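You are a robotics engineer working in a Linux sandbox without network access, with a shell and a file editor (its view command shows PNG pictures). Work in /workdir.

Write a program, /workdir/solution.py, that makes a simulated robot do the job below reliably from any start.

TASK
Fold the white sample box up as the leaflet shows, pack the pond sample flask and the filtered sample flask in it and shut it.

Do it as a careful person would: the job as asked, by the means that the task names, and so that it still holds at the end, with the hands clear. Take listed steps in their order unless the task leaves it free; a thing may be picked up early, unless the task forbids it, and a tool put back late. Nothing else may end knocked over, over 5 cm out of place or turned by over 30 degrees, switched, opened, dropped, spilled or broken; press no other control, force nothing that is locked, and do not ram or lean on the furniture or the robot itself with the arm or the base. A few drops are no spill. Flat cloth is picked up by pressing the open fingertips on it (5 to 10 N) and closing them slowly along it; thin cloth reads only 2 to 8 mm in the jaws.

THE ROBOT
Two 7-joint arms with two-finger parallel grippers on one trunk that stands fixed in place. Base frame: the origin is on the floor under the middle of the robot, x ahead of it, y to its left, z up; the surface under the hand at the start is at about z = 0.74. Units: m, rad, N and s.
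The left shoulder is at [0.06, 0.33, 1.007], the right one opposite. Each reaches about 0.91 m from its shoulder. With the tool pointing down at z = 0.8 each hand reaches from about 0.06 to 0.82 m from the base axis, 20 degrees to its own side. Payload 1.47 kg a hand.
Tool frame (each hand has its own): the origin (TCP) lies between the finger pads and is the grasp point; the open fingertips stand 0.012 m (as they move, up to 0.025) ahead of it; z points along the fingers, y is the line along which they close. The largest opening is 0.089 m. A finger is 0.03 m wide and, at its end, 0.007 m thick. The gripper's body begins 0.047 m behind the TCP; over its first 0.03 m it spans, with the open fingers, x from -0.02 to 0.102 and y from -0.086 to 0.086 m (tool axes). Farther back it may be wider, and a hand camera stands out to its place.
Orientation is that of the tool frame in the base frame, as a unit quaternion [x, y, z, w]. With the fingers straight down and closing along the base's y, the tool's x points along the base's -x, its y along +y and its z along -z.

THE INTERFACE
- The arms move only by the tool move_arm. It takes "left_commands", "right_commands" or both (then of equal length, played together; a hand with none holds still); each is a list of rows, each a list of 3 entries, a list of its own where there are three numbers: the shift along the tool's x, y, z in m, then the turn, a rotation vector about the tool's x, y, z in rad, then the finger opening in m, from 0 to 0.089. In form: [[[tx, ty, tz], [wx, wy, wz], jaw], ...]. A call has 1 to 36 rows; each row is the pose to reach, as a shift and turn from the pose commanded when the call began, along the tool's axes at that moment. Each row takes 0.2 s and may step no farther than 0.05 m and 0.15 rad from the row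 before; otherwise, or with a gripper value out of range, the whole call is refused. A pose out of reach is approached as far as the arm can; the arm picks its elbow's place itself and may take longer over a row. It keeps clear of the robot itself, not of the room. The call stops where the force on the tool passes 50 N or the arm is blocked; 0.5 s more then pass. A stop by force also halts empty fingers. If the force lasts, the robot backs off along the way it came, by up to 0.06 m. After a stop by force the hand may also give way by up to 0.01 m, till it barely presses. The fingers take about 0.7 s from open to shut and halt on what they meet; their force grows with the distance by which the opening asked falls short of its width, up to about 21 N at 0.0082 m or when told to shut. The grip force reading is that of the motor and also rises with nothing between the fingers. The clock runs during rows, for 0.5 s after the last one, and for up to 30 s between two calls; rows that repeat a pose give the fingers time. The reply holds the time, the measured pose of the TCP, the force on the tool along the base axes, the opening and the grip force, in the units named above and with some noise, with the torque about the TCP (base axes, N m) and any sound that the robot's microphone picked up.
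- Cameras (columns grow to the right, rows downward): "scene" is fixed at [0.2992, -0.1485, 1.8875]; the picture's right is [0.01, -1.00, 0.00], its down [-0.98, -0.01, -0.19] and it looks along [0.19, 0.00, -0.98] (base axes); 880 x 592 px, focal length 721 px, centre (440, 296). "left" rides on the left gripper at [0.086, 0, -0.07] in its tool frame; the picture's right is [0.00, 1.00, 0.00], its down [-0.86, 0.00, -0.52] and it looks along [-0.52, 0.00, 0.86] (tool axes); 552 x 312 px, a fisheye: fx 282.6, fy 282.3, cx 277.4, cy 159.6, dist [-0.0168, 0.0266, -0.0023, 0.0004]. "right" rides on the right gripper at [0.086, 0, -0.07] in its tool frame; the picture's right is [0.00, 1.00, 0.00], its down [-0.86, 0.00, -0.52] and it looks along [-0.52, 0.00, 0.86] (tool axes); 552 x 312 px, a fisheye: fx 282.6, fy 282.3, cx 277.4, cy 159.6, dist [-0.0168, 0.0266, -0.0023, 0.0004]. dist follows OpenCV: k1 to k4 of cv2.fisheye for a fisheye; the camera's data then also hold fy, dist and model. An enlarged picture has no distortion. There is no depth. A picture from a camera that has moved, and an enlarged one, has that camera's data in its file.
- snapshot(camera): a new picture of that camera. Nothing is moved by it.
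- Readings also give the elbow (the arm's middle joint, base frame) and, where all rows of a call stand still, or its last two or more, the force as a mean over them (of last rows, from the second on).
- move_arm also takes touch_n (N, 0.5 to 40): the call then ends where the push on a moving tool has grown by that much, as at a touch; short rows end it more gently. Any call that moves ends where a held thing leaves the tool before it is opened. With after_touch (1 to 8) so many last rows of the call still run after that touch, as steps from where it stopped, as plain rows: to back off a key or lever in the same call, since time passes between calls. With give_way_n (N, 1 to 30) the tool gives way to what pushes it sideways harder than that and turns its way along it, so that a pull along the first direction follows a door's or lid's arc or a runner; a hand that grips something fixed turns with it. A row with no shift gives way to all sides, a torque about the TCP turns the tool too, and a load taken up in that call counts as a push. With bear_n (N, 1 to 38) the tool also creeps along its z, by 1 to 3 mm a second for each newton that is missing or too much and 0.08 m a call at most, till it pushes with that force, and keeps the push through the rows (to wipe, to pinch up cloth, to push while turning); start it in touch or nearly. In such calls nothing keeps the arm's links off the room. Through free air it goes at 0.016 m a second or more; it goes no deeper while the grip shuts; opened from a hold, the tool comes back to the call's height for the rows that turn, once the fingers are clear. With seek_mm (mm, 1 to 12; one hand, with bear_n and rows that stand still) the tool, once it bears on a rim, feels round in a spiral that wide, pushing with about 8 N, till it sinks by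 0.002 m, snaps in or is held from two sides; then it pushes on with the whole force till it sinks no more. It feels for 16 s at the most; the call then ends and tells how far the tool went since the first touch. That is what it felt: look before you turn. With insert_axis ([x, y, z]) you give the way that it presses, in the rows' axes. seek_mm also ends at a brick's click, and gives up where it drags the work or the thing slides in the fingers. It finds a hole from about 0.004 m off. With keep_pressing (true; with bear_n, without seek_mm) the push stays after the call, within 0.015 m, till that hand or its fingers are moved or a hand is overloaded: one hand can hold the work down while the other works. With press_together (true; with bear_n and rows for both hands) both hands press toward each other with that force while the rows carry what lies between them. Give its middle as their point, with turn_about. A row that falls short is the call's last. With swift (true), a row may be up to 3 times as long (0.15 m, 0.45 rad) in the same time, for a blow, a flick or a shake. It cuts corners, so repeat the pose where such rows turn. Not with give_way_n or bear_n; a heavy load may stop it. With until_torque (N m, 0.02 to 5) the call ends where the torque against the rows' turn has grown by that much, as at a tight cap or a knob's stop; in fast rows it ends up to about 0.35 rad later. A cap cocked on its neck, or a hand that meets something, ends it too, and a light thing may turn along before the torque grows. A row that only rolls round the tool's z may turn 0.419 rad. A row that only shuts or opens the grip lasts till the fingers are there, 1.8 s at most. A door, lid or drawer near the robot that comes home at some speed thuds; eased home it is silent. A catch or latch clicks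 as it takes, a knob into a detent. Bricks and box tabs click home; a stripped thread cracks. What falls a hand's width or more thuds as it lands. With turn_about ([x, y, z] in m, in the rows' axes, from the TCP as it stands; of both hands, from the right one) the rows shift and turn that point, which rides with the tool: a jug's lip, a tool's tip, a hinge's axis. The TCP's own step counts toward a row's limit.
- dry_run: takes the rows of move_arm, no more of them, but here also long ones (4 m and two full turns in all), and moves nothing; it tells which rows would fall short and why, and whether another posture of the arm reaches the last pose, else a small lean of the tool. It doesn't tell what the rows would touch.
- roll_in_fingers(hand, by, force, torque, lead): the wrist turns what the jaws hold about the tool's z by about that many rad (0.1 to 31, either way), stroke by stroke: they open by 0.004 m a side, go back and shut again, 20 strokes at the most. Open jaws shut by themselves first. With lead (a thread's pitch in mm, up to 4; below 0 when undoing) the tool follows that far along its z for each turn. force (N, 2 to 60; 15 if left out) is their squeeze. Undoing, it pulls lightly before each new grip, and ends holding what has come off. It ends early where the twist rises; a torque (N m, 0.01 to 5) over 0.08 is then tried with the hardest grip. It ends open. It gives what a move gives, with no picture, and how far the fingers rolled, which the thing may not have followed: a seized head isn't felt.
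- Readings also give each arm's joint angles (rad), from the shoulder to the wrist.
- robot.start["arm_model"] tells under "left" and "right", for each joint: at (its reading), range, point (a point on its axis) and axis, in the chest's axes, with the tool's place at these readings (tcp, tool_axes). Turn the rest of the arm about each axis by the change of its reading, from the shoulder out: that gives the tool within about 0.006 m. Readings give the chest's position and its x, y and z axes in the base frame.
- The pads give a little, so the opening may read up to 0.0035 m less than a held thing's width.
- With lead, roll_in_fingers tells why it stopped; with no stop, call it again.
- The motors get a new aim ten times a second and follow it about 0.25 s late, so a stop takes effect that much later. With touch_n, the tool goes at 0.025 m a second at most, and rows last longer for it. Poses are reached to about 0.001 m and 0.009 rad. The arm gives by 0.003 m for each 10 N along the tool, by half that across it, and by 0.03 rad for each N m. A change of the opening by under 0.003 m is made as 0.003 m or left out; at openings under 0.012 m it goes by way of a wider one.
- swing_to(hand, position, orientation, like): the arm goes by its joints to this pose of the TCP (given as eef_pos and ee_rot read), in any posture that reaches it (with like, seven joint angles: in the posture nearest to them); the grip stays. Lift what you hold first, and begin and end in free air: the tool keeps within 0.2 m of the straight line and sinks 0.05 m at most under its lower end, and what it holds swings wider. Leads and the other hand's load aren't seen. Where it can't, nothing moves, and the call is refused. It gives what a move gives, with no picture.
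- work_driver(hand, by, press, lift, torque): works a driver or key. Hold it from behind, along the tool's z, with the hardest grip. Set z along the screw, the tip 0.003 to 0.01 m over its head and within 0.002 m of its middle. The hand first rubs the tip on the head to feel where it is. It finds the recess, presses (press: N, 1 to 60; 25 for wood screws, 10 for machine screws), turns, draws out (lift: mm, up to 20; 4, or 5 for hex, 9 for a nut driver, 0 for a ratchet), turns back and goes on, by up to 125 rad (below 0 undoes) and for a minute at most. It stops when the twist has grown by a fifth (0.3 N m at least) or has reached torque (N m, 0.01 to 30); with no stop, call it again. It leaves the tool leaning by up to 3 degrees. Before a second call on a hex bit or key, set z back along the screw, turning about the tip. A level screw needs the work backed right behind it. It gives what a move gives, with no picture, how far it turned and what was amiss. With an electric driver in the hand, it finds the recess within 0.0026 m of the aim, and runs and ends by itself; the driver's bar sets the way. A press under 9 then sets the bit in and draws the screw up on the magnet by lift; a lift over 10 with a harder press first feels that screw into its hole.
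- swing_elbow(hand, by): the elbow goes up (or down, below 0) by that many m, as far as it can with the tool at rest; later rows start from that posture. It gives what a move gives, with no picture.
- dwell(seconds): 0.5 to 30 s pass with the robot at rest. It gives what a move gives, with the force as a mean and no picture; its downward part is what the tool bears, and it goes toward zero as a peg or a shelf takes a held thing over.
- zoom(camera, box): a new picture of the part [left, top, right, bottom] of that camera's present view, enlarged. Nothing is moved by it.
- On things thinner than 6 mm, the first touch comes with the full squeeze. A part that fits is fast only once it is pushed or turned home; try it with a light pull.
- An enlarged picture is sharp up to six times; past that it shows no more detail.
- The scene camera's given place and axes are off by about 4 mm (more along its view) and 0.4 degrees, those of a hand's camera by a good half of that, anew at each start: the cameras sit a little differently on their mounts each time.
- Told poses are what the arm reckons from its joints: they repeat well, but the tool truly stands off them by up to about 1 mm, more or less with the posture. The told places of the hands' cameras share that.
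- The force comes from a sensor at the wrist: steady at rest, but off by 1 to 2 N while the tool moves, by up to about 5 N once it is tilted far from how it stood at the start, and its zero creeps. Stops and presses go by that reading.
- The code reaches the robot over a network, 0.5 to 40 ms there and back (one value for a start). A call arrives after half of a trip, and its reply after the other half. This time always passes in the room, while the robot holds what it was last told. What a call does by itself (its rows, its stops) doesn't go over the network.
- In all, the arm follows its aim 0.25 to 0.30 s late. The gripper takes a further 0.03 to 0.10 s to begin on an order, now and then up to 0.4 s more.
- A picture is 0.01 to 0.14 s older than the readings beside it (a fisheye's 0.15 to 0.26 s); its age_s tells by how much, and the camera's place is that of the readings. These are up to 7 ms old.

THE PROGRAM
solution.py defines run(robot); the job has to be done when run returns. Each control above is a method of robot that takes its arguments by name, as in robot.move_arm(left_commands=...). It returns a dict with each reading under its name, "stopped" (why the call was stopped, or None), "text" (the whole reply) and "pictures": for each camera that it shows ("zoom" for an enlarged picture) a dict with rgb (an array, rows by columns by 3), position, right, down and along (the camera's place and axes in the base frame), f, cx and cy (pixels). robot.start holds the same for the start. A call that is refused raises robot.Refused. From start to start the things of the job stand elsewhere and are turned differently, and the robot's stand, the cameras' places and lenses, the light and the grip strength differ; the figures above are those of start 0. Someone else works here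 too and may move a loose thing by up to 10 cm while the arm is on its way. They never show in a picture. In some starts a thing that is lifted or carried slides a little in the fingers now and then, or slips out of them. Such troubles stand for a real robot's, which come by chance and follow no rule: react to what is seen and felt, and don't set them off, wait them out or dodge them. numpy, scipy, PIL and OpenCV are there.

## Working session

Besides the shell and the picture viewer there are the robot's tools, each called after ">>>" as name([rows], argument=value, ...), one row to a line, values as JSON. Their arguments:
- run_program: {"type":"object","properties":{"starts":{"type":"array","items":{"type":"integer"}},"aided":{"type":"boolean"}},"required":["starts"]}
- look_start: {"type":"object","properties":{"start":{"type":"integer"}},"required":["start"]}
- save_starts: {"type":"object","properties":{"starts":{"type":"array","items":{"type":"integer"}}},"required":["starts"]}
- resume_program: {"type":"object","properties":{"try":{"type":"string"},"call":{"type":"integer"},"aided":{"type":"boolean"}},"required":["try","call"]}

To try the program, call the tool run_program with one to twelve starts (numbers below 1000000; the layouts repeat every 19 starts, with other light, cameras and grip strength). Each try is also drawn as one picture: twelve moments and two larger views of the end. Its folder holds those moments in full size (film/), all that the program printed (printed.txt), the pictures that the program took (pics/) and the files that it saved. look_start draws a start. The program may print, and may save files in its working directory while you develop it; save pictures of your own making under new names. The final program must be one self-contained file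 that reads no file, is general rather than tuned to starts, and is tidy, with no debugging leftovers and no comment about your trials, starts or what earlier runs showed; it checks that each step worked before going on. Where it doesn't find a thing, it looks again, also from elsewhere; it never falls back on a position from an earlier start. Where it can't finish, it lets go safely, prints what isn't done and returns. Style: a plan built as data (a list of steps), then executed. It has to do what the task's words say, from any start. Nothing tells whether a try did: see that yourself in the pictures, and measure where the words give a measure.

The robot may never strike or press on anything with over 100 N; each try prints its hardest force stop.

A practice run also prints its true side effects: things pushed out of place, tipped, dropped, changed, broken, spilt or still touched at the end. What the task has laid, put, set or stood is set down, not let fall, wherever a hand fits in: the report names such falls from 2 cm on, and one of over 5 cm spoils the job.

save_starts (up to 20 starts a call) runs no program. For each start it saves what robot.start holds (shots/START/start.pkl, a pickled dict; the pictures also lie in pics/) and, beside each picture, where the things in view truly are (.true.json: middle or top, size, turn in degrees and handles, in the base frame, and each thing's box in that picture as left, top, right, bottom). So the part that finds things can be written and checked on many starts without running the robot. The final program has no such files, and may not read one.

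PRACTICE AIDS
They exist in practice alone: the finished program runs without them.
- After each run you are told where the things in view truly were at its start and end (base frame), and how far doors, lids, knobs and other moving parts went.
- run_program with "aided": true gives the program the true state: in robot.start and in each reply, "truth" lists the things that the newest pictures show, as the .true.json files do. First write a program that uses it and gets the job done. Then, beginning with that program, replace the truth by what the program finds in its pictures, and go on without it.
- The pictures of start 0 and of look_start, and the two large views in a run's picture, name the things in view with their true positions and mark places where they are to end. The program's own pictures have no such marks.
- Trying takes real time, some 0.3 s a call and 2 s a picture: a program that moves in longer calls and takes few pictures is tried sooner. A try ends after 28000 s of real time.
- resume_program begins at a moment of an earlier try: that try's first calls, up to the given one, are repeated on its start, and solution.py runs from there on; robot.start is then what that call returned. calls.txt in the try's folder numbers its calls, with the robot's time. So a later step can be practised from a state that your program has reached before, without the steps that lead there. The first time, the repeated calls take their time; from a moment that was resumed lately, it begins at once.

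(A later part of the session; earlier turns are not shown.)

```bash
cd /workdir && cat mk.sh && wc -l dev/*.py && cat dev/core.py dev/model.py
```

```text
#!/bin/sh
# mk.sh extra-parts...   (after core, model, eyes, job)
cd /workdir; cat dev/core.py dev/model.py dev/eyes.py dev/job.py $(for p in "$@"; do echo dev/$p.py; done) > solution.py; python3 -m py_compile solution.py
   95 dev/base.py
   24 dev/clear.py
  192 dev/core.py
  100 dev/dbg.py
   15 dev/e1.py
   39 dev/e2.py
   46 dev/e3.py
   37 dev/e4.py
  244 dev/eyes.py
  608 dev/job.py
   92 dev/model.py
   11 dev/mont.py
   24 dev/off.py
    9 dev/sheet.py
   49 dev/stub.py
    8 dev/t1.py
    8 dev/t2.py
    7 dev/t3.py
    3 dev/t4.py
   27 dev/t5.py
   16 dev/t6.py
    1 dev/t7.py
    9 dev/t8.py
   24 dev/v1.py
   14 dev/v2.py
   24 dev/v3.py
 1726 total
import itertools
import re
from collections import namedtuple

import numpy as np
import cv2
from scipy.spatial import cKDTree
from scipy.spatial.transform import Rotation

HANDS = ("left", "right")
SIDE = {"left": 1, "right": -1}
OTHER = {"left": "right", "right": "left"}
UP = np.array([0.0, 0.0, 1.0])
OPEN = 0.089
TABLE = 0.74


class Trouble(Exception):
    """A step did not come out as it should."""


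def unit(v):
    v = np.asarray(v, float)
    return v / np.linalg.norm(v)


def turn(axis, degrees):
    return cv2.Rodrigues(unit(axis) * np.radians(degrees))[0]


def cos(degrees):
    return np.cos(np.radians(degrees))


def sin(degrees):
    return np.sin(np.radians(degrees))


def wrap(degrees):
    return (degrees + 180.0) % 360.0 - 180.0


def span(first, last, step):
    """Evenly spaced values after `first` up to `last`, at most `step` apart."""
    count = max(1, int(np.ceil(abs(last - first) / step)))
    return np.linspace(first, last, count + 1)[1:]


def reach(jaw):
    """How far the fingertips stand ahead of the TCP at this opening."""
    return np.sqrt(0.055 ** 2 - (jaw / 2 - 0.009) ** 2) - 0.030


def attitude(heading, lean=(0.0, 0.0)):
    """Fingers down, camera side toward `heading`, wrist leaning by `lean` (base x, y; degrees)."""
    upright = turn(UP, heading) @ np.diag([1.0, -1.0, -1.0])
    return Rotation.from_rotvec(np.radians([-lean[1], lean[0], 0.0])).as_matrix() @ upright


def heading_and_lean(rot):
    """The inverse of attitude()."""
    top = -rot[:, 2]
    lean = top[:2] / max(np.hypot(*top[:2]), 1e-9) * np.degrees(np.arccos(np.clip(top[2], -1, 1)))
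    side = (attitude(0.0, lean) @ np.diag([1.0, -1.0, -1.0])).T @ rot[:, 0]
    return np.degrees(np.arctan2(side[1], side[0])), lean


def offset(pose, by, jaw=None):
    """The pose shifted, and with another opening if one is given."""
    return pose[0] + np.asarray(by, float), pose[1], pose[2] if jaw is None else jaw


class Arms:
    """Moves the hands through poses (position, rotation, opening) given in the base frame."""

    def __init__(self, robot):
        self.robot = robot
        self.reply = robot.start
        self.aim = {h: self.pose(h) for h in HANDS}
        self.shoulder = {h: np.array(robot.start["arm_model"][h]["point"][0]) for h in HANDS}
        self.clicks = 0
        self.carrying = False

    def pose(self, hand):
        gap = self.reply[hand + "_finger_gap"]
        return (np.array(self.reply[hand + "_eef_pos"], float),
                Rotation.from_quat(self.reply[hand + "_ee_rot"]).as_matrix(),
                float(np.clip(gap, 0, OPEN)) if gap > 0.002 else 0.0)

    def force(self, hand):
        return np.array(self.reply.get(hand + "_mean force", self.reply[hand + "_wrist_force"]), float)

    def note(self, reply):
        self.reply = reply
        self.clicks += str(reply.get("heard", "")).count("click")
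        return reply

    def anchor(self, hand):
        """Take the measured pose as the commanded one; true while the hand is free."""
        self.aim[hand] = self.pose(hand)[:2] + (self.aim[hand][2],)

    def move(self, ways, step=0.035, swivel=0.13, **options):
        """Play a list of poses for each hand; returns why the robot stopped, or None."""
        rows = {h: [] for h in ways}
        here = {h: self.aim[h] for h in ways}
        for i in range(max(len(w) for w in ways.values())):
            goal = {h: w[min(i, len(w) - 1)] for h, w in ways.items()}
            twist = {h: Rotation.from_matrix(here[h][1].T @ goal[h][1]).as_rotvec() for h in ways}
            count = int(np.ceil(max(max(np.linalg.norm(goal[h][0] - here[h][0]) / step,
                                        np.linalg.norm(twist[h]) / swivel, 1e-6) for h in ways)))
            for h in ways:
                for t in np.arange(1, count + 1) / count:
                    rows[h].append((here[h][0] + t * (goal[h][0] - here[h][0]),
                                    here[h][1] @ Rotation.from_rotvec(t * twist[h]).as_matrix(), goal[h][2]))
            here = goal
        first = 0
        while first < max(len(r) for r in rows.values()):
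            commands = {}
            for h in ways:
                origin, axes, _ = self.aim[h]
                part = rows[h][first:first + 36]
                commands[h + "_commands"] = [
                    [(axes.T @ (p - origin)).tolist(), Rotation.from_matrix(axes.T @ r).as_rotvec().tolist(), float(j)]
                    for p, r, j in part]
                self.aim[h] = part[-1]
            reply = self.note(self.robot.move_arm(**commands, **options))
            why = reply["stopped"] or next((k for k in reply if "out of reach" in k), None)
            if why:
                for h in ways:
                    self.anchor(h)
                if self.carrying or "held thing left" not in why:
                    return why
            first += int(re.search(r"row (\d+)", why).group(1)) if why else 36
        return None

    def follow(self, ways, **options):
        why = self.move(ways, **options)
        if why:
            raise Trouble("a move was cut short (%s)" % why)

    def touch(self, hand, by, force=3.0):
        """Go straight on by at most `by`; tells whether something was met."""
        why = self.move({hand: [offset(self.aim[hand], by)]}, step=0.003, touch_n=force)
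        if why and "as was asked" not in why:
            raise Trouble("a probing move was cut short (%s)" % why)
        return bool(why)

    def wait(self, seconds):
        self.note(self.robot.dwell(seconds=seconds))

    def bearing(self, hand, position):
        """The direction of a place as seen from the hand's shoulder."""
        shoulder = self.shoulder[hand]
        return np.degrees(np.arctan2(position[1] - shoulder[1], position[0] - shoulder[0]))

    def distance(self, hand, position):
        """How far a place is from the hand's shoulder, seen from above."""
        return np.linalg.norm((position - self.shoulder[hand])[..., :2], axis=-1)

    def straighten(self, hand):
        """Swing a free hand half a metre ahead of its shoulder, with the elbow straight up and the camera outward."""
        position, rot = np.r_[self.shoulder[hand][:2] + [0.5, 0], 1.0], attitude(90 * SIDE[hand])
        try:
            self.note(self.robot.swing_to(hand=hand, position=position.tolist(), like=[0.0, 0.08, 0.0, 1.85, 0.0, 1.21, 1.57],
                                          orientation=Rotation.from_matrix(rot).as_quat().tolist()))
        except self.robot.Refused:
            self.travel({hand: (position, rot, OPEN)}, position[2])
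        self.anchor(hand)

    def way_to(self, hand, goal, height):
        """Up, across and down to `goal`, turning the wrist the way round that its stop allows."""
        position, rot, jaw = self.aim[hand]
        (h0, l0), (h1, l1) = heading_and_lean(rot), heading_and_lean(goal[1])
        wrist = np.degrees(self.reply[hand + "_joint angles"][6]) * SIDE[hand]
        wrist -= self.bearing(hand, goal[0]) - self.bearing(hand, position)
        h1 = h0 + wrap(wrist + h1 - h0) - wrist
        start = np.r_[position[:2], max(position[2], height)]
        end = np.r_[goal[0][:2], max(goal[0][2], height)]
        count = int(np.ceil(max(np.linalg.norm(end - start) / 0.034, (abs(h1 - h0) + np.linalg.norm(l1 - l0)) / 7.0, 1)))
        way = [(start, rot, jaw)]
        for t in np.arange(1, count + 1) / count:
            way.append((start + t * (end - start), attitude(h0 + t * (h1 - h0), l0 + t * (l1 - l0)), goal[2]))
        return way

    def travel(self, goals, height):
        """Carry free hands over everything lower than `height` to their goals."""
        self.follow({h: self.way_to(h, g, height) for h, g in goals.items()})
        for h in goals:
            self.anchor(h)
        self.follow({h: [g] for h, g in goals.items()}, step=0.025)
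        for h in goals:
            self.anchor(h)


def mirrored(corners, x=1, y=1):
    return [(a * x, b * y) for a, b in corners]


def symmetric(corners):
    """The whole outline, from its half on the X > 0 side."""
    return corners + mirrored(corners, x=-1)[::-1]


CARD = 0.003
EAR = [(0.0895, 0.068), (0.0895, 0.1283), (0.1345, 0.1283), (0.1445, 0.109), (0.1445, 0.068)]
WING = [(0.082, 0.1375), (0.0925, 0.139), (0.102, 0.145), (0.113, 0.158), (0.124, 0.175), (0.1335, 0.1935),
        (0.1335, 0.2375), (0.082, 0.257)]
SIDES = {"near": 1, "far": -1}
ENDS = {"front": -1, "back": 1}

# The flat blank in its own axes. Each panel: (parent, outward direction, place of its crease along that, outline).
PANELS = {
    "floor": (None, None, None, symmetric([(0.0865, -0.0715), (0.0865, 0.0715)])),
    "front wall": ("floor", (0, -1), 0.0715, symmetric([(0.088, -0.0715), (0.088, -0.1305)])),
    "wall top": ("front wall", (0, -1), 0.1305, symmetric([(0.0845, -0.1305), (0.0845, -0.1374)])),
    "inner wall": ("wall top", (0, -1), 0.1374, symmetric(
        [(0.0845, -0.1374), (0.081, -0.195), (0.064, -0.195), (0.064, -0.198), (0.031, -0.198), (0.031, -0.195)])),
    "back wall": ("floor", (0, 1), 0.0715, symmetric([(0.087, 0.0715), (0.087, 0.1307)])),
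    "lid": ("back wall", (0, 1), 0.1307, symmetric([(0.083, 0.1307), (0.083, 0.2636)])),
    "flap": ("lid", (0, 1), 0.2636, symmetric([(0.0775, 0.2636), (0.0657, 0.315)])),
    **{f"{side} side": ("floor", (x, 0), 0.0865, mirrored([(0.0865, -0.069), (0.146, -0.069), (0.146, 0.069), (0.0865, 0.069)], x))
       for side, x in SIDES.items()},
    **{f"{side} {end} ear": (f"{side} side", (0, y), 0.068, mirrored(EAR, x, y)) for side, x in SIDES.items() for end, y in ENDS.items()},
    **{f"{side} wing": ("lid", (x, 0), 0.082, mirrored(WING, x)) for side, x in SIDES.items()},
}
LATCHED = {"front wall": 90, "wall top": 86, "inner wall": 94}
CHAINS = [tuple(LATCHED), ("back wall", "lid")]
CHAINS += [(name,) for name in list(PANELS)[1:] if name not in CHAINS[0] + CHAINS[1]]
MIDDLE = 0.0585  # the Y of the flat blank's middle
FLASKS = {"pond sample flask": "red", "filtered sample flask": "blue"}


class Box:
    """The box's place and folds. Its axes: X toward the near side, Y toward the lid, Z up from the table."""

    def __init__(self, origin, yaw, folds=None):
        self.origin = np.array(origin, float)
        self.yaw = yaw
        self.axes = turn(UP, yaw)
        self.folds = dict(folds or {name: 0.0 for name in PANELS if name != "floor"})

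    def at(self, x, y, z):
        return self.origin + self.along(x, y, z)

    def along(self, x, y, z=0.0):
        return self.axes @ np.array([x, y, z], float)

    def local(self, point):
        return (np.asarray(point) - self.origin) @ self.axes

    def attitude(self, camera, lean=(0.0, 0.0)):
        side = self.along(*camera)
        return attitude(np.degrees(np.arctan2(side[1], side[0])), self.along(*lean)[:2])

    def frames(self):
        """For each panel the rotation and the shift that take it from the flat blank to its place."""
        rots, shifts = {"floor": self.axes}, {"floor": self.origin}
        for name, fold in self.folds.items():
            parent, out, crease, _ = PANELS[name]
            pivot = np.array([out[0] * crease, out[1] * crease, CARD / 2])
            bend = turn((out[1], -out[0], 0), fold)
            rots[name], shifts[name] = rots[parent] @ bend, shifts[parent] + rots[parent] @ (pivot - bend @ pivot)
        return np.array(list(rots.values())), np.array(list(shifts.values()))

    def outlines(self):
        return {name: np.array(PANELS[name][3]) @ rot[:, :2].T + shift for name, rot, shift in zip(PANELS, *self.frames())}

    def corners(self):
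        return np.vstack(list(self.outlines().values()))

    def height(self, name):
        return self.outlines()[name][:, 2].max() - self.origin[2]

    def latched(self):
        """Only its tabs keep the front wall upright; without them it springs far back."""
        return self.folds["front wall"] > 82

    def folded(self, folds):
        return Box(self.origin, self.yaw, {**self.folds, **folds})

    def changed(self, by):
        """The box after a change of x, y, yaw and, as far as given, of each fold."""
        folds = {name: self.folds[name] + more for name, more in zip(self.folds, by[3:])}
        return Box(self.origin + [by[0], by[1], 0], self.yaw + by[2], {**self.folds, **folds})
```

```bash
cd /workdir && cat dev/job.py | head -420
```

```text
def fingertip(point, rot, toward=None, jaw=0.0):
    """The pose that has the shut tip's lowest corner at the height of `point`, and its middle
    over that point or else its foremost corner in the direction `toward` level with it."""
    corners = np.array([[x, y, 0.0] for x in (-0.014, 0.014) for y in (-0.007 - jaw / 2, 0.007 + jaw / 2)]) @ rot.T
    position = np.asarray(point, float) - rot[:, 2] * reach(jaw) - UP * corners[:, 2].min()
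    if toward is not None:
        position = position - toward * (corners @ toward).max()
    return position, rot, jaw


def heel(point, rot, jaw=0.0):
    """The pose that has the fingertips' edge on the side away from the camera at `point`."""
    return point - rot[:, 2] * reach(jaw) + rot[:, 0] * 0.014, rot, jaw


def blank_at(middle, yaw):
    """The flat blank with the middle of its length at this point."""
    return Box(middle - turn(UP, yaw) @ [0, MIDDLE, 0], yaw)


# A fingertip that holds the card down: its place, its camera's side and its lean, in the box's axes.
Hold = namedtuple("Hold", "place camera lean jaw force", defaults=((0, 0), 0.0, 30))

# How a panel is folded: the hold, the middle of its free edge and how far that is from the crease, the folding
# hand's camera side, its lean, its place along the edge, and the angle from which the panel springs back upright.
Fold = namedtuple("Fold", "hold edge length camera lean aside degrees", defaults=(None,) * 3)
FOLDS = {
    **{f"{side} side": Fold(Hold((-0.045 * x, 0), (0, -1), (0, -22)), (0.146 * x, 0), 0.0595, (0, 1), (0, 15), (0, 0.028), 151)
       for side, x in SIDES.items()},
    **{f"{side} wing": Fold(Hold((-0.04 * x, 0.187), (-1, 0), (0, -24)), (0.1335 * x, 0.2155), 0.0515, (0, 1), (15 * x, 12), (0, 0), 155)
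       for side, x in SIDES.items()},
    "flap": Fold(Hold((0.04, 0.19), (0, -1), (18, 0)), (0, 0.315), 0.0514, (-1, 0), (-15, 0), (-0.035, 0), 110),
    "inner wall": Fold(Hold((0, 0.045), (-1, 0), (0, 17)), (0, -0.195), 0.062, (-1, 0)),
}
FLOOR_HOLD = Hold((-0.015, -0.005), (0, -1), (0, -12), force=25)


class Job:
    """The actions and checks that the plan is made of. The box is folded with its front wall
    toward the left hand and its lid toward the right hand."""

    front, back = HANDS

    def __init__(self, robot):
        self.arms = Arms(robot)
        self.eyes = Eyes(self.arms)
        self.box = blank_at(np.array([0.5, -0.15, TABLE]), 180)  # only where the first look is aimed
        self.edge = None
        self.flasks = {}
        self.packed = set()

    # Looking

    def clear(self, *boxes):
        """A height at which the hands pass over the box."""
        return max(TABLE + 0.17, max(box.corners()[:, 2].max() for box in (self.box, *boxes)) + 0.06)

    def withdraw(self, level, heading=90):
        """Both hands up and apart, each over its own end of the box with its camera on it."""
        arms, corners = self.arms, self.box.corners()
        low, high = corners.min(0), corners.max(0)
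        x, y = np.clip((low + high)[:2] / 2, [0.4, -0.3], [0.58, 0.05])
        spots = {h: np.array([x, y + SIDE[h] * max(0.14, (high[1] - low[1]) / 2 - 0.06), level]) for h in HANDS}
        arms.follow({h: [offset(arms.aim[h], UP * max(0, level - 0.04 - arms.aim[h][0][2])), (spots[h], *arms.aim[h][1:])] for h in HANDS})
        arms.travel({h: (spots[h], attitude(SIDE[h] * heading), OPEN) for h in HANDS}, level)

    def look(self, folds=None):
        """See where the box is and how it is folded, which may be as before, as in `folds` or neither."""
        guesses = [self.box] + ([self.box.folded(folds)] if folds else [])
        level = self.clear(*guesses) + 0.02
        for height, heading in ((level, 90), (TABLE + 0.27, 45), (TABLE + 0.27, 0)):
            self.withdraw(height, heading)
            seen = recognise(self.eyes.take(), guesses)
            if seen:
                self.box = seen
                return
        raise Trouble("the box is not to be seen")

    def survey(self):
        """Find the blank, the cameras' true places, the table's edge and the flasks."""
        for hand in HANDS:
            self.arms.straighten(hand)
        self.look()
        self.box, views = Box(self.box.origin, self.box.yaw), []
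        for height, heading in ((0.25, 90), (0.2, 0), (0.14, -45), (0.1, 30), (0.12, 90)):
            self.withdraw(TABLE + height, heading)
            views += self.eyes.take()
        self.box = self.eyes.calibrate(views, self.box)
        self.feel_edge()
        self.look()
        for name in FLASKS:
            self.find(name)

    def surveyed(self):
        return len(self.flasks) == len(FLASKS)

    def feel_edge(self):
        """Find the table's near edge with a fingertip, where the blank keeps farthest from it."""
        arms, corners = self.arms, self.box.corners()
        y = max(np.arange(-0.18, 0.05, 0.02), key=lambda y: corners[abs(corners[:, 1] - y) < 0.1, 0].min(initial=0.4))
        self.withdraw(self.clear())
        arms.travel({self.back: fingertip([0.235, y, TABLE + 0.015], attitude(-90))}, self.clear())
        if not arms.touch(self.back, -UP * 0.028) and not arms.touch(self.back, [0.25, 0, 0]):
            raise Trouble("the table's edge was not felt")
        self.edge = arms.pose(self.back)[0][0] + 0.009
        arms.follow({self.back: [offset(arms.aim[self.back], [-0.005, 0, z]) for z in (0, 0.05)]})

    def view_of(self, spot, height):
        """A picture of the table around this spot, from the left hand."""
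        arms = self.arms
        home = arms.shoulder[self.front][:2] - spot[:2]
        position = np.r_[spot[:2] + unit(home) * max(0, np.linalg.norm(home) - 0.6), TABLE + height]
        arms.travel({self.front: (position, attitude(75), OPEN)}, TABLE + 0.17)
        return self.eyes.take(self.front)[0]

    def sight(self, view, name, spot, within):
        score, centre, yaw = spot_flask(view, name, spot[:2] - within, spot[:2] + within)
        if score > 0.15:
            self.flasks[name] = centre, yaw
        return score > 0.15

    def find(self, name):
        """Look for a flask where it was last seen, then all over the table to the left of the box."""
        last = [(self.flasks[name][0], 0.17)] if name in self.flasks else []
        left = max(0.1, self.box.origin[1] + 0.1)
        for spot, height in last + [(np.array([x, left + y]), 0.25) for x, y in ((0.52, 0.08), (0.52, 0.22), (0.4, -0.05), (0.66, -0.05))]:
            if self.sight(self.view_of(spot, height), name, spot, 0.28):
                return self.flasks[name]
        raise Trouble("the %s is not to be seen" % name)

    # Holding and letting go

    def rise(self, hand, by=0.03):
        self.arms.anchor(hand)
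        self.arms.follow({hand: [offset(self.arms.aim[hand], UP * by)]}, step=0.015)
        self.arms.anchor(hand)

    def hover(self, poses):
        self.arms.travel({h: offset(pose, UP * 0.008) for h, pose in poses.items()}, self.clear())

    def land(self, hand):
        """Bring a hovering fingertip down; tells whether it met the card or the table."""
        if self.arms.touch(hand, -UP * 0.014):
            return True
        self.arms.follow({hand: [offset(self.arms.aim[hand], UP * 0.005)]})
        return False

    def bear(self, hand, force):
        self.arms.follow({hand: [self.arms.aim[hand]] * 10}, bear_n=force, keep_pressing=True,
                         insert_axis=(self.arms.aim[hand][1].T @ -UP).tolist())

    def hold_down(self, holder, hold, other=None, landing=False):
        """Press the card on the table with one hand, while the other comes over (or lands at) its own pose."""
        poses = {holder: fingertip(self.box.at(*hold.place, CARD), self.box.attitude(hold.camera, hold.lean), jaw=hold.jaw)}
        self.hover({**poses, OTHER[holder]: other} if other else poses)
        if not self.land(holder):
            raise Trouble("the holding fingertip did not meet the card")
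        if landing:
            self.land(OTHER[holder])
        self.bear(holder, hold.force)

    def release(self, hand, by=0.02, lift=0.06):
        """Open the fingers a little and draw them back along their length."""
        arms = self.arms
        arms.anchor(hand)
        opened = offset(arms.aim[hand], 0, min(OPEN, arms.pose(hand)[2] + by))
        arms.move({hand: [opened] * 3 + [offset(opened, -opened[1][:, 2] * lift)]}, step=0.02)
        arms.anchor(hand)

    def let_go(self):
        """After trouble: set down a flask that is still held, and take the hands off, the higher one first."""
        arms = self.arms
        if arms.carrying and arms.pose(self.front)[2] > 0.01:
            arms.move({self.front: [offset(arms.aim[self.front], -UP * 0.12)]}, step=0.004, touch_n=3)
        arms.carrying = False
        for hand in sorted(HANDS, key=lambda h: -arms.pose(h)[0][2]):
            if arms.pose(hand)[0][2] < self.clear():
                self.release(hand)

    # Moving the box

    def place(self, name):
        """The bench, for the walls: near side just over the table's edge, as far right as the left hand works well.
        The stand, for the lid: near wing well over or well inside the table's edge."""
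        x = self.edge + np.interp(self.edge, [0.3, 0.35], [0.125, 0.115])
        y = max(-0.19, min(-0.16, 0.33 - np.sqrt(0.66 ** 2 - (x - 0.06) ** 2)))
        if name == "stand":
            x, y = self.edge + (0.16 if self.edge < 0.33 else 0.1), y + 0.13
        return Box([x, y, TABLE], 180)

    def lies_at(self, name, slack=0.012):
        return np.linalg.norm(self.box.origin - self.place(name).origin) < slack and abs(wrap(self.box.yaw - 180)) < 330 * slack

    def slide_to(self, name):
        if self.box.folds["far side"] > 50:
            self.slide_tray(self.place(name))
        else:
            self.slide_blank()

    def route(self):
        """The blank's poses on its way to the bench; a long turn is made where there is room for it."""
        turning = (180 - self.box.yaw + 135) % 360 - 135
        start, end = self.box.at(0, MIDDLE, 0), self.place("bench").at(0, MIDDLE, 0)
        stops = [np.r_[start, self.box.yaw], np.r_[end, self.box.yaw + turning]]
        if abs(turning) > 70:
            for left in (turning, np.clip(turning, -85, 85)):
                aside = np.interp(abs(left), [0, 85, 175], [0, 0.12, 0])
                stops.insert(-1, np.r_[max(0.45, self.edge + 0.08), end[1] + aside, end[2], stops[-1][3] - left])
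        route = [self.box]
        for a, b in zip(stops, stops[1:]):
            length = np.linalg.norm((b - a) * [1, 1, 0, 0.003])
            route += [blank_at((a + t * (b - a))[:3], (a + t * (b - a))[3]) for t in span(0, 1, 0.008 / max(length, 0.008))]
        return route

    def slide_blank(self):
        """Clamp the flat blank between two fingertips in opposite nooks of its outline, and slide
        it along its route for as long as the hands stay abreast and within reach."""
        arms, route, choices = self.arms, self.route(), []
        for s in (1, -1):
            pair = [(np.array([0.0915 * s, -0.1455, 0]), np.array([-0.7 * s, 0.7, 0])),
                    (np.array([-0.12 * s, 0.1433, 0]), np.array([0.9 * s, -0.45, 0]))]
            pair.sort(key=lambda nook: -self.box.at(*nook[0])[1])
            abreast = [b.along(*(pair[0][0] - pair[1][0]))[1] > 0.19
                       and all(arms.distance(h, b.at(*nook)) < 0.7 for h, (nook, _) in zip(HANDS, pair)) for b in route] + [False]
            choices.append((abreast.index(False), -max(self.box.at(*nook)[0] for nook, _ in pair), s, dict(zip(HANDS, pair))))
        count, _, _, nooks = max(choices)
        if not count:
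            raise Trouble("the blank lies out of the hands' reach")
        route, halfway = route[:count], route[count // 2]
        camera = {h: np.sign(halfway.along(0, 1) @ (halfway.at(*nooks[h][0]) - arms.shoulder[h] - [0, 0.1 * SIDE[h], 0])) for h in HANDS}

        def grip(box, hand, depth):
            return fingertip(box.at(*(nooks[hand][0] + nooks[hand][1] * depth)), box.attitude((0, camera[hand])))

        def slide(stages, step):
            arms.follow({h: [offset(grip(box, h, depth), UP * (sunk[h] + z)) for box, depth, z in stages] for h in HANDS}, step=step)

        self.hover({h: grip(self.box, h, -0.013) for h in HANDS})
        for hand in HANDS:
            self.land(hand)
        sunk = {h: (arms.pose(h)[0] - grip(self.box, h, 0)[0])[2] - 0.001 for h in HANDS}
        slide([(route[0], -0.013, 0), (route[0], 0.003, 0)], 0.003)
        slide([(box, 0.003, 0) for box in route], 0.01)
        self.box = route[-1]
        slide([(self.box, -0.005, 0.001), (self.box, -0.005, 0.03)], 0.008)

    def slide_tray(self, goal):
        """Pinch the far side and slide the box by it."""
        arms, box, hand = self.arms, self.box, self.back
        change = np.r_[(goal.origin - box.origin)[:2], wrap(goal.yaw - box.yaw)]
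        x = -0.0865 - 0.04 * cos(box.folds["far side"])

        def pinch(t, jaw):
            moved = box.changed(change * t)
            return offset(fingertip(moved.at(x, 0, 0.035), moved.attitude((0, 1))), 0, jaw)

        arms.travel({hand: pinch(0, 0.04)}, self.clear())
        arms.follow({hand: [pinch(0, 0.0)] * 4 + [pinch(t, 0.0) for t in span(0, 1, 0.1)]}, step=0.015, swivel=0.06)
        self.box = box.changed(change)
        self.release(hand, 0.03)

    # Folding the walls, the wings and the flap

    def lift(self, name, preload=13):
        """Press a fingertip against a flat panel's edge and take the edge up by friction."""
        arms, box, fold = self.arms, self.box, FOLDS[name]
        hand = self.front if name in LATCHED else self.back
        outward = box.along(*PANELS[name][1])
        self.hold_down(OTHER[hand], fold.hold, fingertip(box.at(*fold.edge, 0) + outward * 0.007, box.attitude(fold.camera), -outward), True)
        level = arms.pose(hand)[0][2]
        arms.follow({hand: [offset(arms.aim[hand], -UP * 0.001 - outward * way) for way in (0, 0.006)]}, step=0.004)
        for _ in range(14):
            climb = max(0.0, arms.pose(hand)[0][2] - level)
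            arms.follow({hand: [offset(arms.aim[hand], -outward * 0.002 - UP * climb)] * 3})
            if arms.force(hand) @ outward > preload:
                break
        else:
            raise Trouble("the fingertip did not meet the edge of the %s" % name)
        radius = fold.length - 0.0035
        arms.follow({hand: [offset(arms.aim[hand], radius * (outward * (cos(a) - 1) + UP * sin(a))) for a in span(0, 55, 0.17 / fold.length)]})
        arms.follow({hand: [offset(arms.aim[hand], outward * 0.04 + UP * 0.005)]}, step=0.01)
        arms.anchor(hand)
        self.rise(OTHER[hand])

    def lifted(self, name):
        return self.box.height(name) > 0.017

    def crease(self, name):
        """Push a lifted panel over, far past upright, and keep it there until its crease has set."""
        arms, box, fold, hand = self.arms, self.box, FOLDS[name], self.back
        outward, length = box.along(*PANELS[name][1]), fold.length
        pivot = box.at(*np.add(fold.edge, fold.aside), CARD / 2) - outward * length

        def pushing(angle):
            if angle <= 90:
                across, high = length * cos(angle) + 0.0015 * sin(angle) + 0.005, max(0.003, length * sin(angle) - 0.026)
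            else:
                contact = length - np.interp(angle, [90, 125], [0.026, 0.015])
                across, high = contact * cos(angle) + 0.0015 * sin(angle), contact * sin(angle) - 0.0015 * cos(angle)
                across += 0.005 * max(0, (125 - angle) / 35)
            rot = box.attitude(fold.camera, np.multiply(fold.lean, np.interp(angle, [40, 105], [0, 1])))
            return fingertip(pivot + outward * across + UP * high, rot, -outward)

        self.hold_down(self.front, fold.hold, offset(pushing(20), outward * 0.012 - UP * 0.007))
        arms.follow({hand: [pushing(a) for a in span(12, fold.degrees, 8)]}, step=0.01)
        arms.wait(10)
        arms.follow({hand: [pushing(a) for a in span(fold.degrees, 60, 8)]}, step=0.02)
        arms.anchor(hand)
        self.rise(self.front)

    def turn_ears(self, end, degrees=146, slope=87):
        """Turn in the ears at one end of the box, with the fingers as a fork."""
        arms, box, y = self.arms, self.box, ENDS[end]
        hand = self.front if end == "front" else self.back
        self.hold_down(OTHER[hand], Hold((0, 0.19 if end == "front" else -0.17), (0, -y), jaw=0.07, force=20))
        for side, x in SIDES.items():
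            start = max(0, box.folds[f"{side} {end} ear"])
            if start > EAR_IN:
                continue
            axis, foot = box.along(x * cos(slope), 0, sin(slope)), box.at(0.0865 * x, 0.068 * y, CARD / 2)

            def fork(angle, jaw, slack=0.0, height=0.044):
                tip = foot + axis * height + turn(axis, x * y * angle) @ box.along(0, 0.041 * y)
                return tip + UP * reach(jaw), turn(UP, x * y * (angle + slack)) @ box.attitude((0, x * y)), jaw

            arms.travel({hand: fork(start, 0.035, height=0.075)}, TABLE + 0.12)
            arms.follow({hand: [fork(start, jaw) for jaw in (0.035, 0.02, 0.008, 0.008)]}, step=0.015)
            arms.follow({hand: [fork(a, 0.008, 10) for a in span(start, degrees, 7)]})
            arms.wait(8)
            arms.follow({hand: [fork(a, 0.008) for a in span(degrees, 88, 7)] + [fork(88, 0.03)] * 2 + [fork(88, 0.03, height=0.08)]}, step=0.015)
            arms.anchor(hand)
        self.rise(OTHER[hand])

    def roll_front(self):
        """Raise the front wall, roll the inner wall over the ears, then pinch and press it till its tabs click in."""
        arms, box, hand, holder = self.arms, self.box, self.front, self.back

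        def inner_finger(y, z, jaw, lean, depth=0.0, up=0.0):
            """The pose that has a point of the finger nearer the lid here: `up` from its tip, `depth` behind its pad."""
            rot = box.attitude((-1, 0), (0, -lean))
            across = rot[:, 1] * np.sign(rot[:, 1] @ box.along(0, 1))
            return box.at(-0.045, y, z) - rot[:, 2] * (reach(jaw) - up) - across * (jaw / 2 + depth), rot, jaw

        def raising(wall):
            slope = wall + np.interp(wall, [0, 15], [25, 42])
            out, up = (0.0615, 0.015) if wall <= 45 else (0.052, 0.01)
            return inner_finger(-0.0715 - 0.062 * cos(wall) - out * cos(slope), 0.0015 + 0.062 * sin(wall) + out * sin(slope),
                                0.0, np.interp(wall, [20, 45], [35, 12]), np.interp(wall, [50, 80], [0.0135, 0.007]), up)

        def rolling(bend):
            y = -0.071 + 0.037 * sin(bend) - 0.002 * cos(bend)
            z = np.interp(bend, [100, 160], [0.067, 0.063]) + 0.037 * cos(bend) + 0.002 * sin(bend)
            jaw = np.clip(y + 0.076 + max(0, 100 - bend) * 0.001, 0.013, 0.055)
            return inner_finger(y, z, jaw, np.interp(bend, [110, 170], [10, 0]), np.interp(bend, [60, 100], [0.007, 0]))

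        self.hold_down(holder, FOLDS["inner wall"].hold, offset(raising(0), box.along(0, -0.02, -0.008)))
        arms.follow({hand: [raising(a) for a in span(-4, 88, 4)]}, step=0.01)
        arms.wait(2)
        arms.follow({hand: [rolling(55)]}, step=0.005)
        arms.follow({hand: [rolling(b) for b in span(55, 170, 4)]}, step=0.01)
        for _ in range(8):
            arms.follow({hand: [inner_finger(-0.068, 0.029, 0.0, 0)] * 12})
            if arms.pose(hand)[2] < 0.011:
                break
        self.rise(holder)
        rot = box.attitude((0, 1), (17, 0))
        arms.follow({holder: [offset(arms.aim[holder], box.along(0, 0.03, 0.05))]})
        arms.follow({holder: arms.way_to(holder, fingertip(box.at(0.068, 0.06, 0.09), rot), TABLE + 0.1)
                     + [fingertip(box.at(0.068, -0.064, z), rot) for z in (0.09, 0.073)]})
        self.land(holder)
        clicks, pinch = arms.clicks, offset(arms.aim[hand], -UP * 0.01)
        self.bear(holder, 33)
        for _ in range(5):
            arms.follow({hand: [offset(pinch, 0, 0.006)] * 12})
            if arms.clicks > clicks:
                break
            arms.follow({hand: [offset(pinch, 0, 0.0)] * 5})
        else:
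            raise Trouble("the inner wall's tabs did not click into their slots")
        arms.anchor(hand)
        self.rise(holder)
        arms.follow({holder: [offset(arms.aim[holder], box.along(0, 0.2, 0.05))]})
        self.release(hand)

    # The lid

    def lid_point(self, wall, lid, length, x=0.0):
        """A point on the lid's outer face, `length` from its hinge, with back wall and lid folded so far."""
        slope = wall + lid
        return self.box.at(x, 0.0715 + 0.0592 * cos(wall) + length * cos(slope) + 0.0015 * sin(slope),
                           0.0015 + 0.0592 * sin(wall) + length * sin(slope) - 0.0015 * cos(slope))

    def behind_lid(self, slope):
        """The fingertip's pose that holds the lid at this slope: 0 flat on the table, 180 shut."""
        wall = np.interp(slope, [0, 100], [0, 90])
        if slope < 65:
            point = self.lid_point(wall, slope - wall, 0.1344) - 0.016 * self.box.along(0, sin(25), cos(25))
        else:
            point = self.lid_point(wall, slope - wall, np.interp(slope, [65, 110], [0.118, 0.052]))
        return heel(point, self.box.attitude((0, 1), (0, min(25, 172 - slope))))

    def lift_lid(self):
        """Take the lid off the table by its near wing, far enough for a fingertip to get behind it."""
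        arms, box, hand = self.arms, self.box, self.back

        def lifting(slope, jaw):
            tip = self.lid_point(0.8 * slope, 0.2 * slope, 0.068, 0.083) + 0.03 * box.along(0, -sin(slope), cos(slope))
            rot = box.attitude((0, 1), (0, 30 - slope))
            return tip - rot[:, 2] * reach(0.0), rot, jaw

        self.hold_down(self.front, FLOOR_HOLD, lifting(0, 0.04))
        arms.follow({hand: [lifting(0, 0.04)] + [lifting(0, 0.0)] * 4 + [lifting(a, 0.0) for a in span(0, 52, 3)]})
        arms.wait(8)
        arms.follow({hand: [lifting(a, 0.0) for a in span(52, 25, 5)]})
        self.release(hand, 0.04, 0.05)
        self.rise(self.front)

    def raise_lid(self):
```

```bash
cd /workdir && cat dev/job.py | tail -n +421
```

```text
        """Push the back wall upright from behind the lid and keep it there until its crease has set."""
        arms, box, hand = self.arms, self.box, self.back
        self.hold_down(self.front, FLOOR_HOLD, offset(self.behind_lid(10), box.along(0, 0.05, -0.008)))
        arms.follow({hand: [self.behind_lid(a) for a in span(7, 102, 3)]}, step=0.015)
        arms.wait(8)
        arms.follow({hand: [self.behind_lid(a) for a in span(102, 35, 6)] + [offset(self.behind_lid(35), box.along(0, 0.07))]}, step=0.025)
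        arms.anchor(hand)
        self.rise(self.front)

    def shut(self):
        """Bring the lid over with one hand; the other stops the box, then tucks the flap in behind the front wall."""
        arms, box, helper, hand = self.arms, self.box, self.front, self.back

        def stopping(y, z, lean=40):
            return heel(box.at(0, y, z), box.attitude((0, -1), (0, -lean)), 0.05)

        def tucking(slope, flap, length):
            """The fingertips' pose on the flap's outer face, `length` from its hinge."""
            point = self.lid_point(89, slope - 89, 0.1329) + length * box.along(0, cos(slope + flap), sin(slope + flap))
            point = point + 0.0015 * box.along(0, sin(slope + flap) - sin(slope), cos(slope) - cos(slope + flap))
            return heel(point, box.attitude((0, -1), (0, -12)), 0.05)

        self.hover({helper: stopping(-0.085, 0.052), hand: offset(self.behind_lid(30), box.along(0, 0.04))})
        arms.follow({helper: [stopping(-0.0735, 0.052)], hand: [self.behind_lid(30)]}, step=0.01)
        arms.follow({hand: [self.behind_lid(a) for a in span(30, 148, 3)]}, step=0.015)
        arms.follow({helper: [stopping(-0.1, 0.075, 33), stopping(-0.105, 0.105, 26), stopping(-0.095, 0.135, 19)]
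                     + [tucking(148, a, 0.038) for a in span(30, 110, 8)]})
        slopes = span(148, 162, 2)
        arms.follow({hand: [self.behind_lid(a) for a in slopes],
                     helper: [tucking(a, 110, np.interp(a, [148, 162], [0.038, 0.028])) for a in slopes]})
        arms.follow({helper: [offset(arms.aim[helper], box.along(0, -y)) for y in (0.005, 0.01, 0.015, 0.05, 0.08)]})
        arms.follow({hand: [self.behind_lid(a) for a in span(162, 180, 2)] + [offset(self.behind_lid(180), -UP * 0.001)] * 3})
        arms.wait(5)
        self.rise(hand)

    # The flasks

    def room(self, centre, yaw):
        """How far the axis of a flask lying so keeps from all that the blank and the hands will sweep over."""
        swept = [box.corners() for box in self.route()]
        swept.append([self.place("bench").at(x, y, 0) for x in np.linspace(-0.125, 0.105, 9) for y in (-0.235, -0.19, -0.14)])
        swept = cKDTree(np.vstack(swept)[:, :2])
        return np.min([swept.query(centre[..., :2] + k * np.array([cos(yaw), sin(yaw)]))[0] for k in (-0.025, 0, 0.025)], axis=0)

    def way_is_clear(self):
        return all(self.room(*flask) > 0.04 for flask in self.flasks.values())

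    def park(self):
        """Lay the flask that is most in the way on the nearest bare spot of the table that is not."""
        name = min(self.flasks, key=lambda name: self.room(*self.flasks[name]))
        spots = grid((self.edge, -0.1), (0.8, 0.45), 0.004, TABLE)
        fit = (self.room(spots, 0) > 0.048) & (self.arms.distance(self.front, spots) < 0.68) & (spots[..., 0] > self.edge + 0.06)
        for other, (centre, _) in self.flasks.items():
            fit &= (other == name) | (np.linalg.norm(spots - centre, axis=-1) > 0.1)
        for y in (0.15, 0.28):
            free = spots[fit & bare(self.view_of(np.array([self.edge + 0.17, y]), 0.25), spots, 0.004)]
            if len(free):
                self.find(name)
                return self.carry(name, free[np.linalg.norm(free - self.flasks[name][0], axis=1).argmin()], 0)
        raise Trouble("there is no bare spot for the %s" % name)

    def grip(self, name, opening=0.058):
        """Close the fingers on a flask's width, checking from just above that it still lies between them."""
        arms, hand = self.arms, self.front
        for _ in range(4):
            centre, yaw = self.flasks[name]
            home = arms.shoulder[hand][:2] - centre[:2]
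            rot = attitude(across_heading(yaw), unit(home) * np.interp(np.linalg.norm(home), [0.68, 0.8], [0, 20]))
            grasp = offset(fingertip(centre + UP * 0.005, rot, jaw=0.038), 0, opening)
            arms.travel({hand: offset(grasp, UP * 0.04)}, TABLE + 0.13)
            if not self.sight(self.eyes.take(hand)[0], name, centre, 0.15):
                self.find(name)
            elif np.linalg.norm(self.flasks[name][0] - centre) < 0.006 and abs(wrap(self.flasks[name][1] - yaw)) < 13:
                break
        else:
            raise Trouble("the %s does not stay where it is seen" % name)
        if arms.touch(hand, -UP * 0.04):
            self.rise(hand, 0.002)
        arms.follow({hand: [offset(arms.aim[hand], 0, 0.0)]})
        if not 0.012 < arms.pose(hand)[2] < 0.045:
            raise Trouble("the fingers did not close on the %s" % name)
        return centre, across_heading(yaw)

    def carry(self, name, place, direction):
        """Carry a flask low over the table, higher only over the box's wall, and set it down at `place`."""
        arms, hand = self.arms, self.front
        centre, heading = self.grip(name)
        position, rot, _ = arms.aim[hand]
        swivel, way = across_heading(direction) - heading, []
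        for t in np.r_[0, span(0, 1, 0.012 / max(np.linalg.norm(place - centre), 0.002 * abs(swivel), 0.012))]:
            spot = centre + t * (place - centre)
            beside = max(abs(self.box.local(spot)[:2]) - [0.088, 0.073]) if self.box.latched() else 1
            rotation = turn(UP, t * swivel)
            way.append((np.r_[spot[:2], TABLE + np.interp(beside, [0.06, 0.08], [0.077, 0.026])] + rotation @ (position - centre), rotation @ rot, 0.0))
        arms.carrying = True
        arms.follow({hand: way + [(place + UP * 0.015 + rotation @ (position - centre), *way[-1][1:])]}, step=0.02)
        arms.touch(hand, -UP * 0.025)
        arms.carrying = False
        self.release(hand, 0.009, 0.1)
        self.flasks[name] = place, direction
        if np.linalg.norm(self.find(name)[0] - place) > 0.025:
            raise Trouble("the %s does not lie where it was set down" % name)

    def in_tray(self, name):
        return all(abs(self.box.local(self.flasks[name][0])[:2]) < [0.075, 0.055])

    def pack(self, name, x):
        """Lay a flask in its half of the tray. One that has fallen in is taken once more and set down."""
        self.find(name)
        if self.in_tray(name):
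            self.packed.add(name)
        self.carry(name, self.box.at(x, 0.003, CARD), self.box.yaw + 90)
        self.packed.add(name)

    def is_packed(self, name, _):
        return name in self.packed and self.in_tray(name)


def across_heading(yaw):
    """Of the left hand's two headings that close the fingers across this direction, the one that suits its wrist."""
    return wrap(2 * (yaw - 45)) / 2 + 45


# A step: what it is for, its action and arguments, its check (called with the same arguments), where the box
# has to lie for it, and the folds that it leaves, each as (least angle that will do, usual angle).
Step = namedtuple("Step", "text action arguments check place folds tries", defaults=((), None, None, {}, 4))
EAR_IN = 72


def folding(name, place, least, usual):
    return [Step("lift the " + name, Job.lift, (name,), Job.lifted, place, {name: (-10, 24)}),
            Step("fold up the " + name, Job.crease, (name,), None, place, {name: (least, usual)})]


PLAN = [
    Step("find the box and the flasks", Job.survey, (), Job.surveyed, tries=2),
    Step("lay the flasks out of the way", Job.park, (), Job.way_is_clear, tries=7),
    Step("lay the blank square at the table's edge", Job.slide_to, ("bench",), Job.lies_at, tries=7),
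    *folding("far side", "bench", 73, 83),
    *folding("near side", "bench", 73, 84),
    *[Step("turn in the %s ears" % end, Job.turn_ears, (end,), None, "bench", {f"{side} {end} ear": (EAR_IN, 88) for side in SIDES})
      for end in ENDS],
    Step("lift the inner wall", Job.lift, ("inner wall",), Job.lifted, "bench", {"inner wall": (-30, 21)}),
    Step("fold the front wall up and latch it", Job.roll_front, (), None, "bench", {name: (a - 8, a) for name, a in LATCHED.items()}),
    Step("make room for the lid", Job.slide_to, ("stand",), Job.lies_at),
    *folding("flap", "stand", 52, 64),
    *folding("near wing", "stand", 78, 88),
    *folding("far wing", "stand", 78, 88),
    Step("lift the lid", Job.lift_lid, (), None, "stand", {"back wall": (10, 15)}),
    Step("fold up the back wall", Job.raise_lid, (), None, "stand", {"back wall": (32, 42)}),
    *[Step("pack the " + name, Job.pack, (name, x), Job.is_packed, tries=6) for name, x in zip(FLASKS, (0.029, -0.029))],
    Step("tuck in the wings and the flap and shut the lid", Job.shut, (), None, "stand", {"back wall": (82, 89), "lid": (82, 91)}),
]


def is_done(job, step):
    return (all(job.box.folds[name] > least for name, (least, _) in step.folds.items())
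            and (not step.check or step.check(job, *step.arguments)))


def carry_out(job, step):
    """Act and look until the step's checks are met."""
    for attempt in range(step.tries):
        if is_done(job, step):
            return
        try:
            if step.place and not job.lies_at(step.place, 0.015 if attempt else 0.03):
                job.slide_to(step.place)
                job.look()
            step.action(job, *step.arguments)
        except Trouble as trouble:
            print("Trying to %s: %s." % (step.text, trouble))
            job.let_go()
        job.look({name: usual for name, (_, usual) in step.folds.items()})
    if not is_done(job, step):
        raise Trouble("it did not come about in %d tries" % step.tries)


def run(robot):
    job = Job(robot)
    for number, step in enumerate(PLAN):
        try:
            carry_out(job, step)
        except (Trouble, robot.Refused) as trouble:
            job.let_go()
            print("Stopped: %s. Not done: %s." % (trouble, "; ".join(left.text for left in PLAN[number:])))
            return
    print("The box is folded and shut, with both flasks in it.")
```

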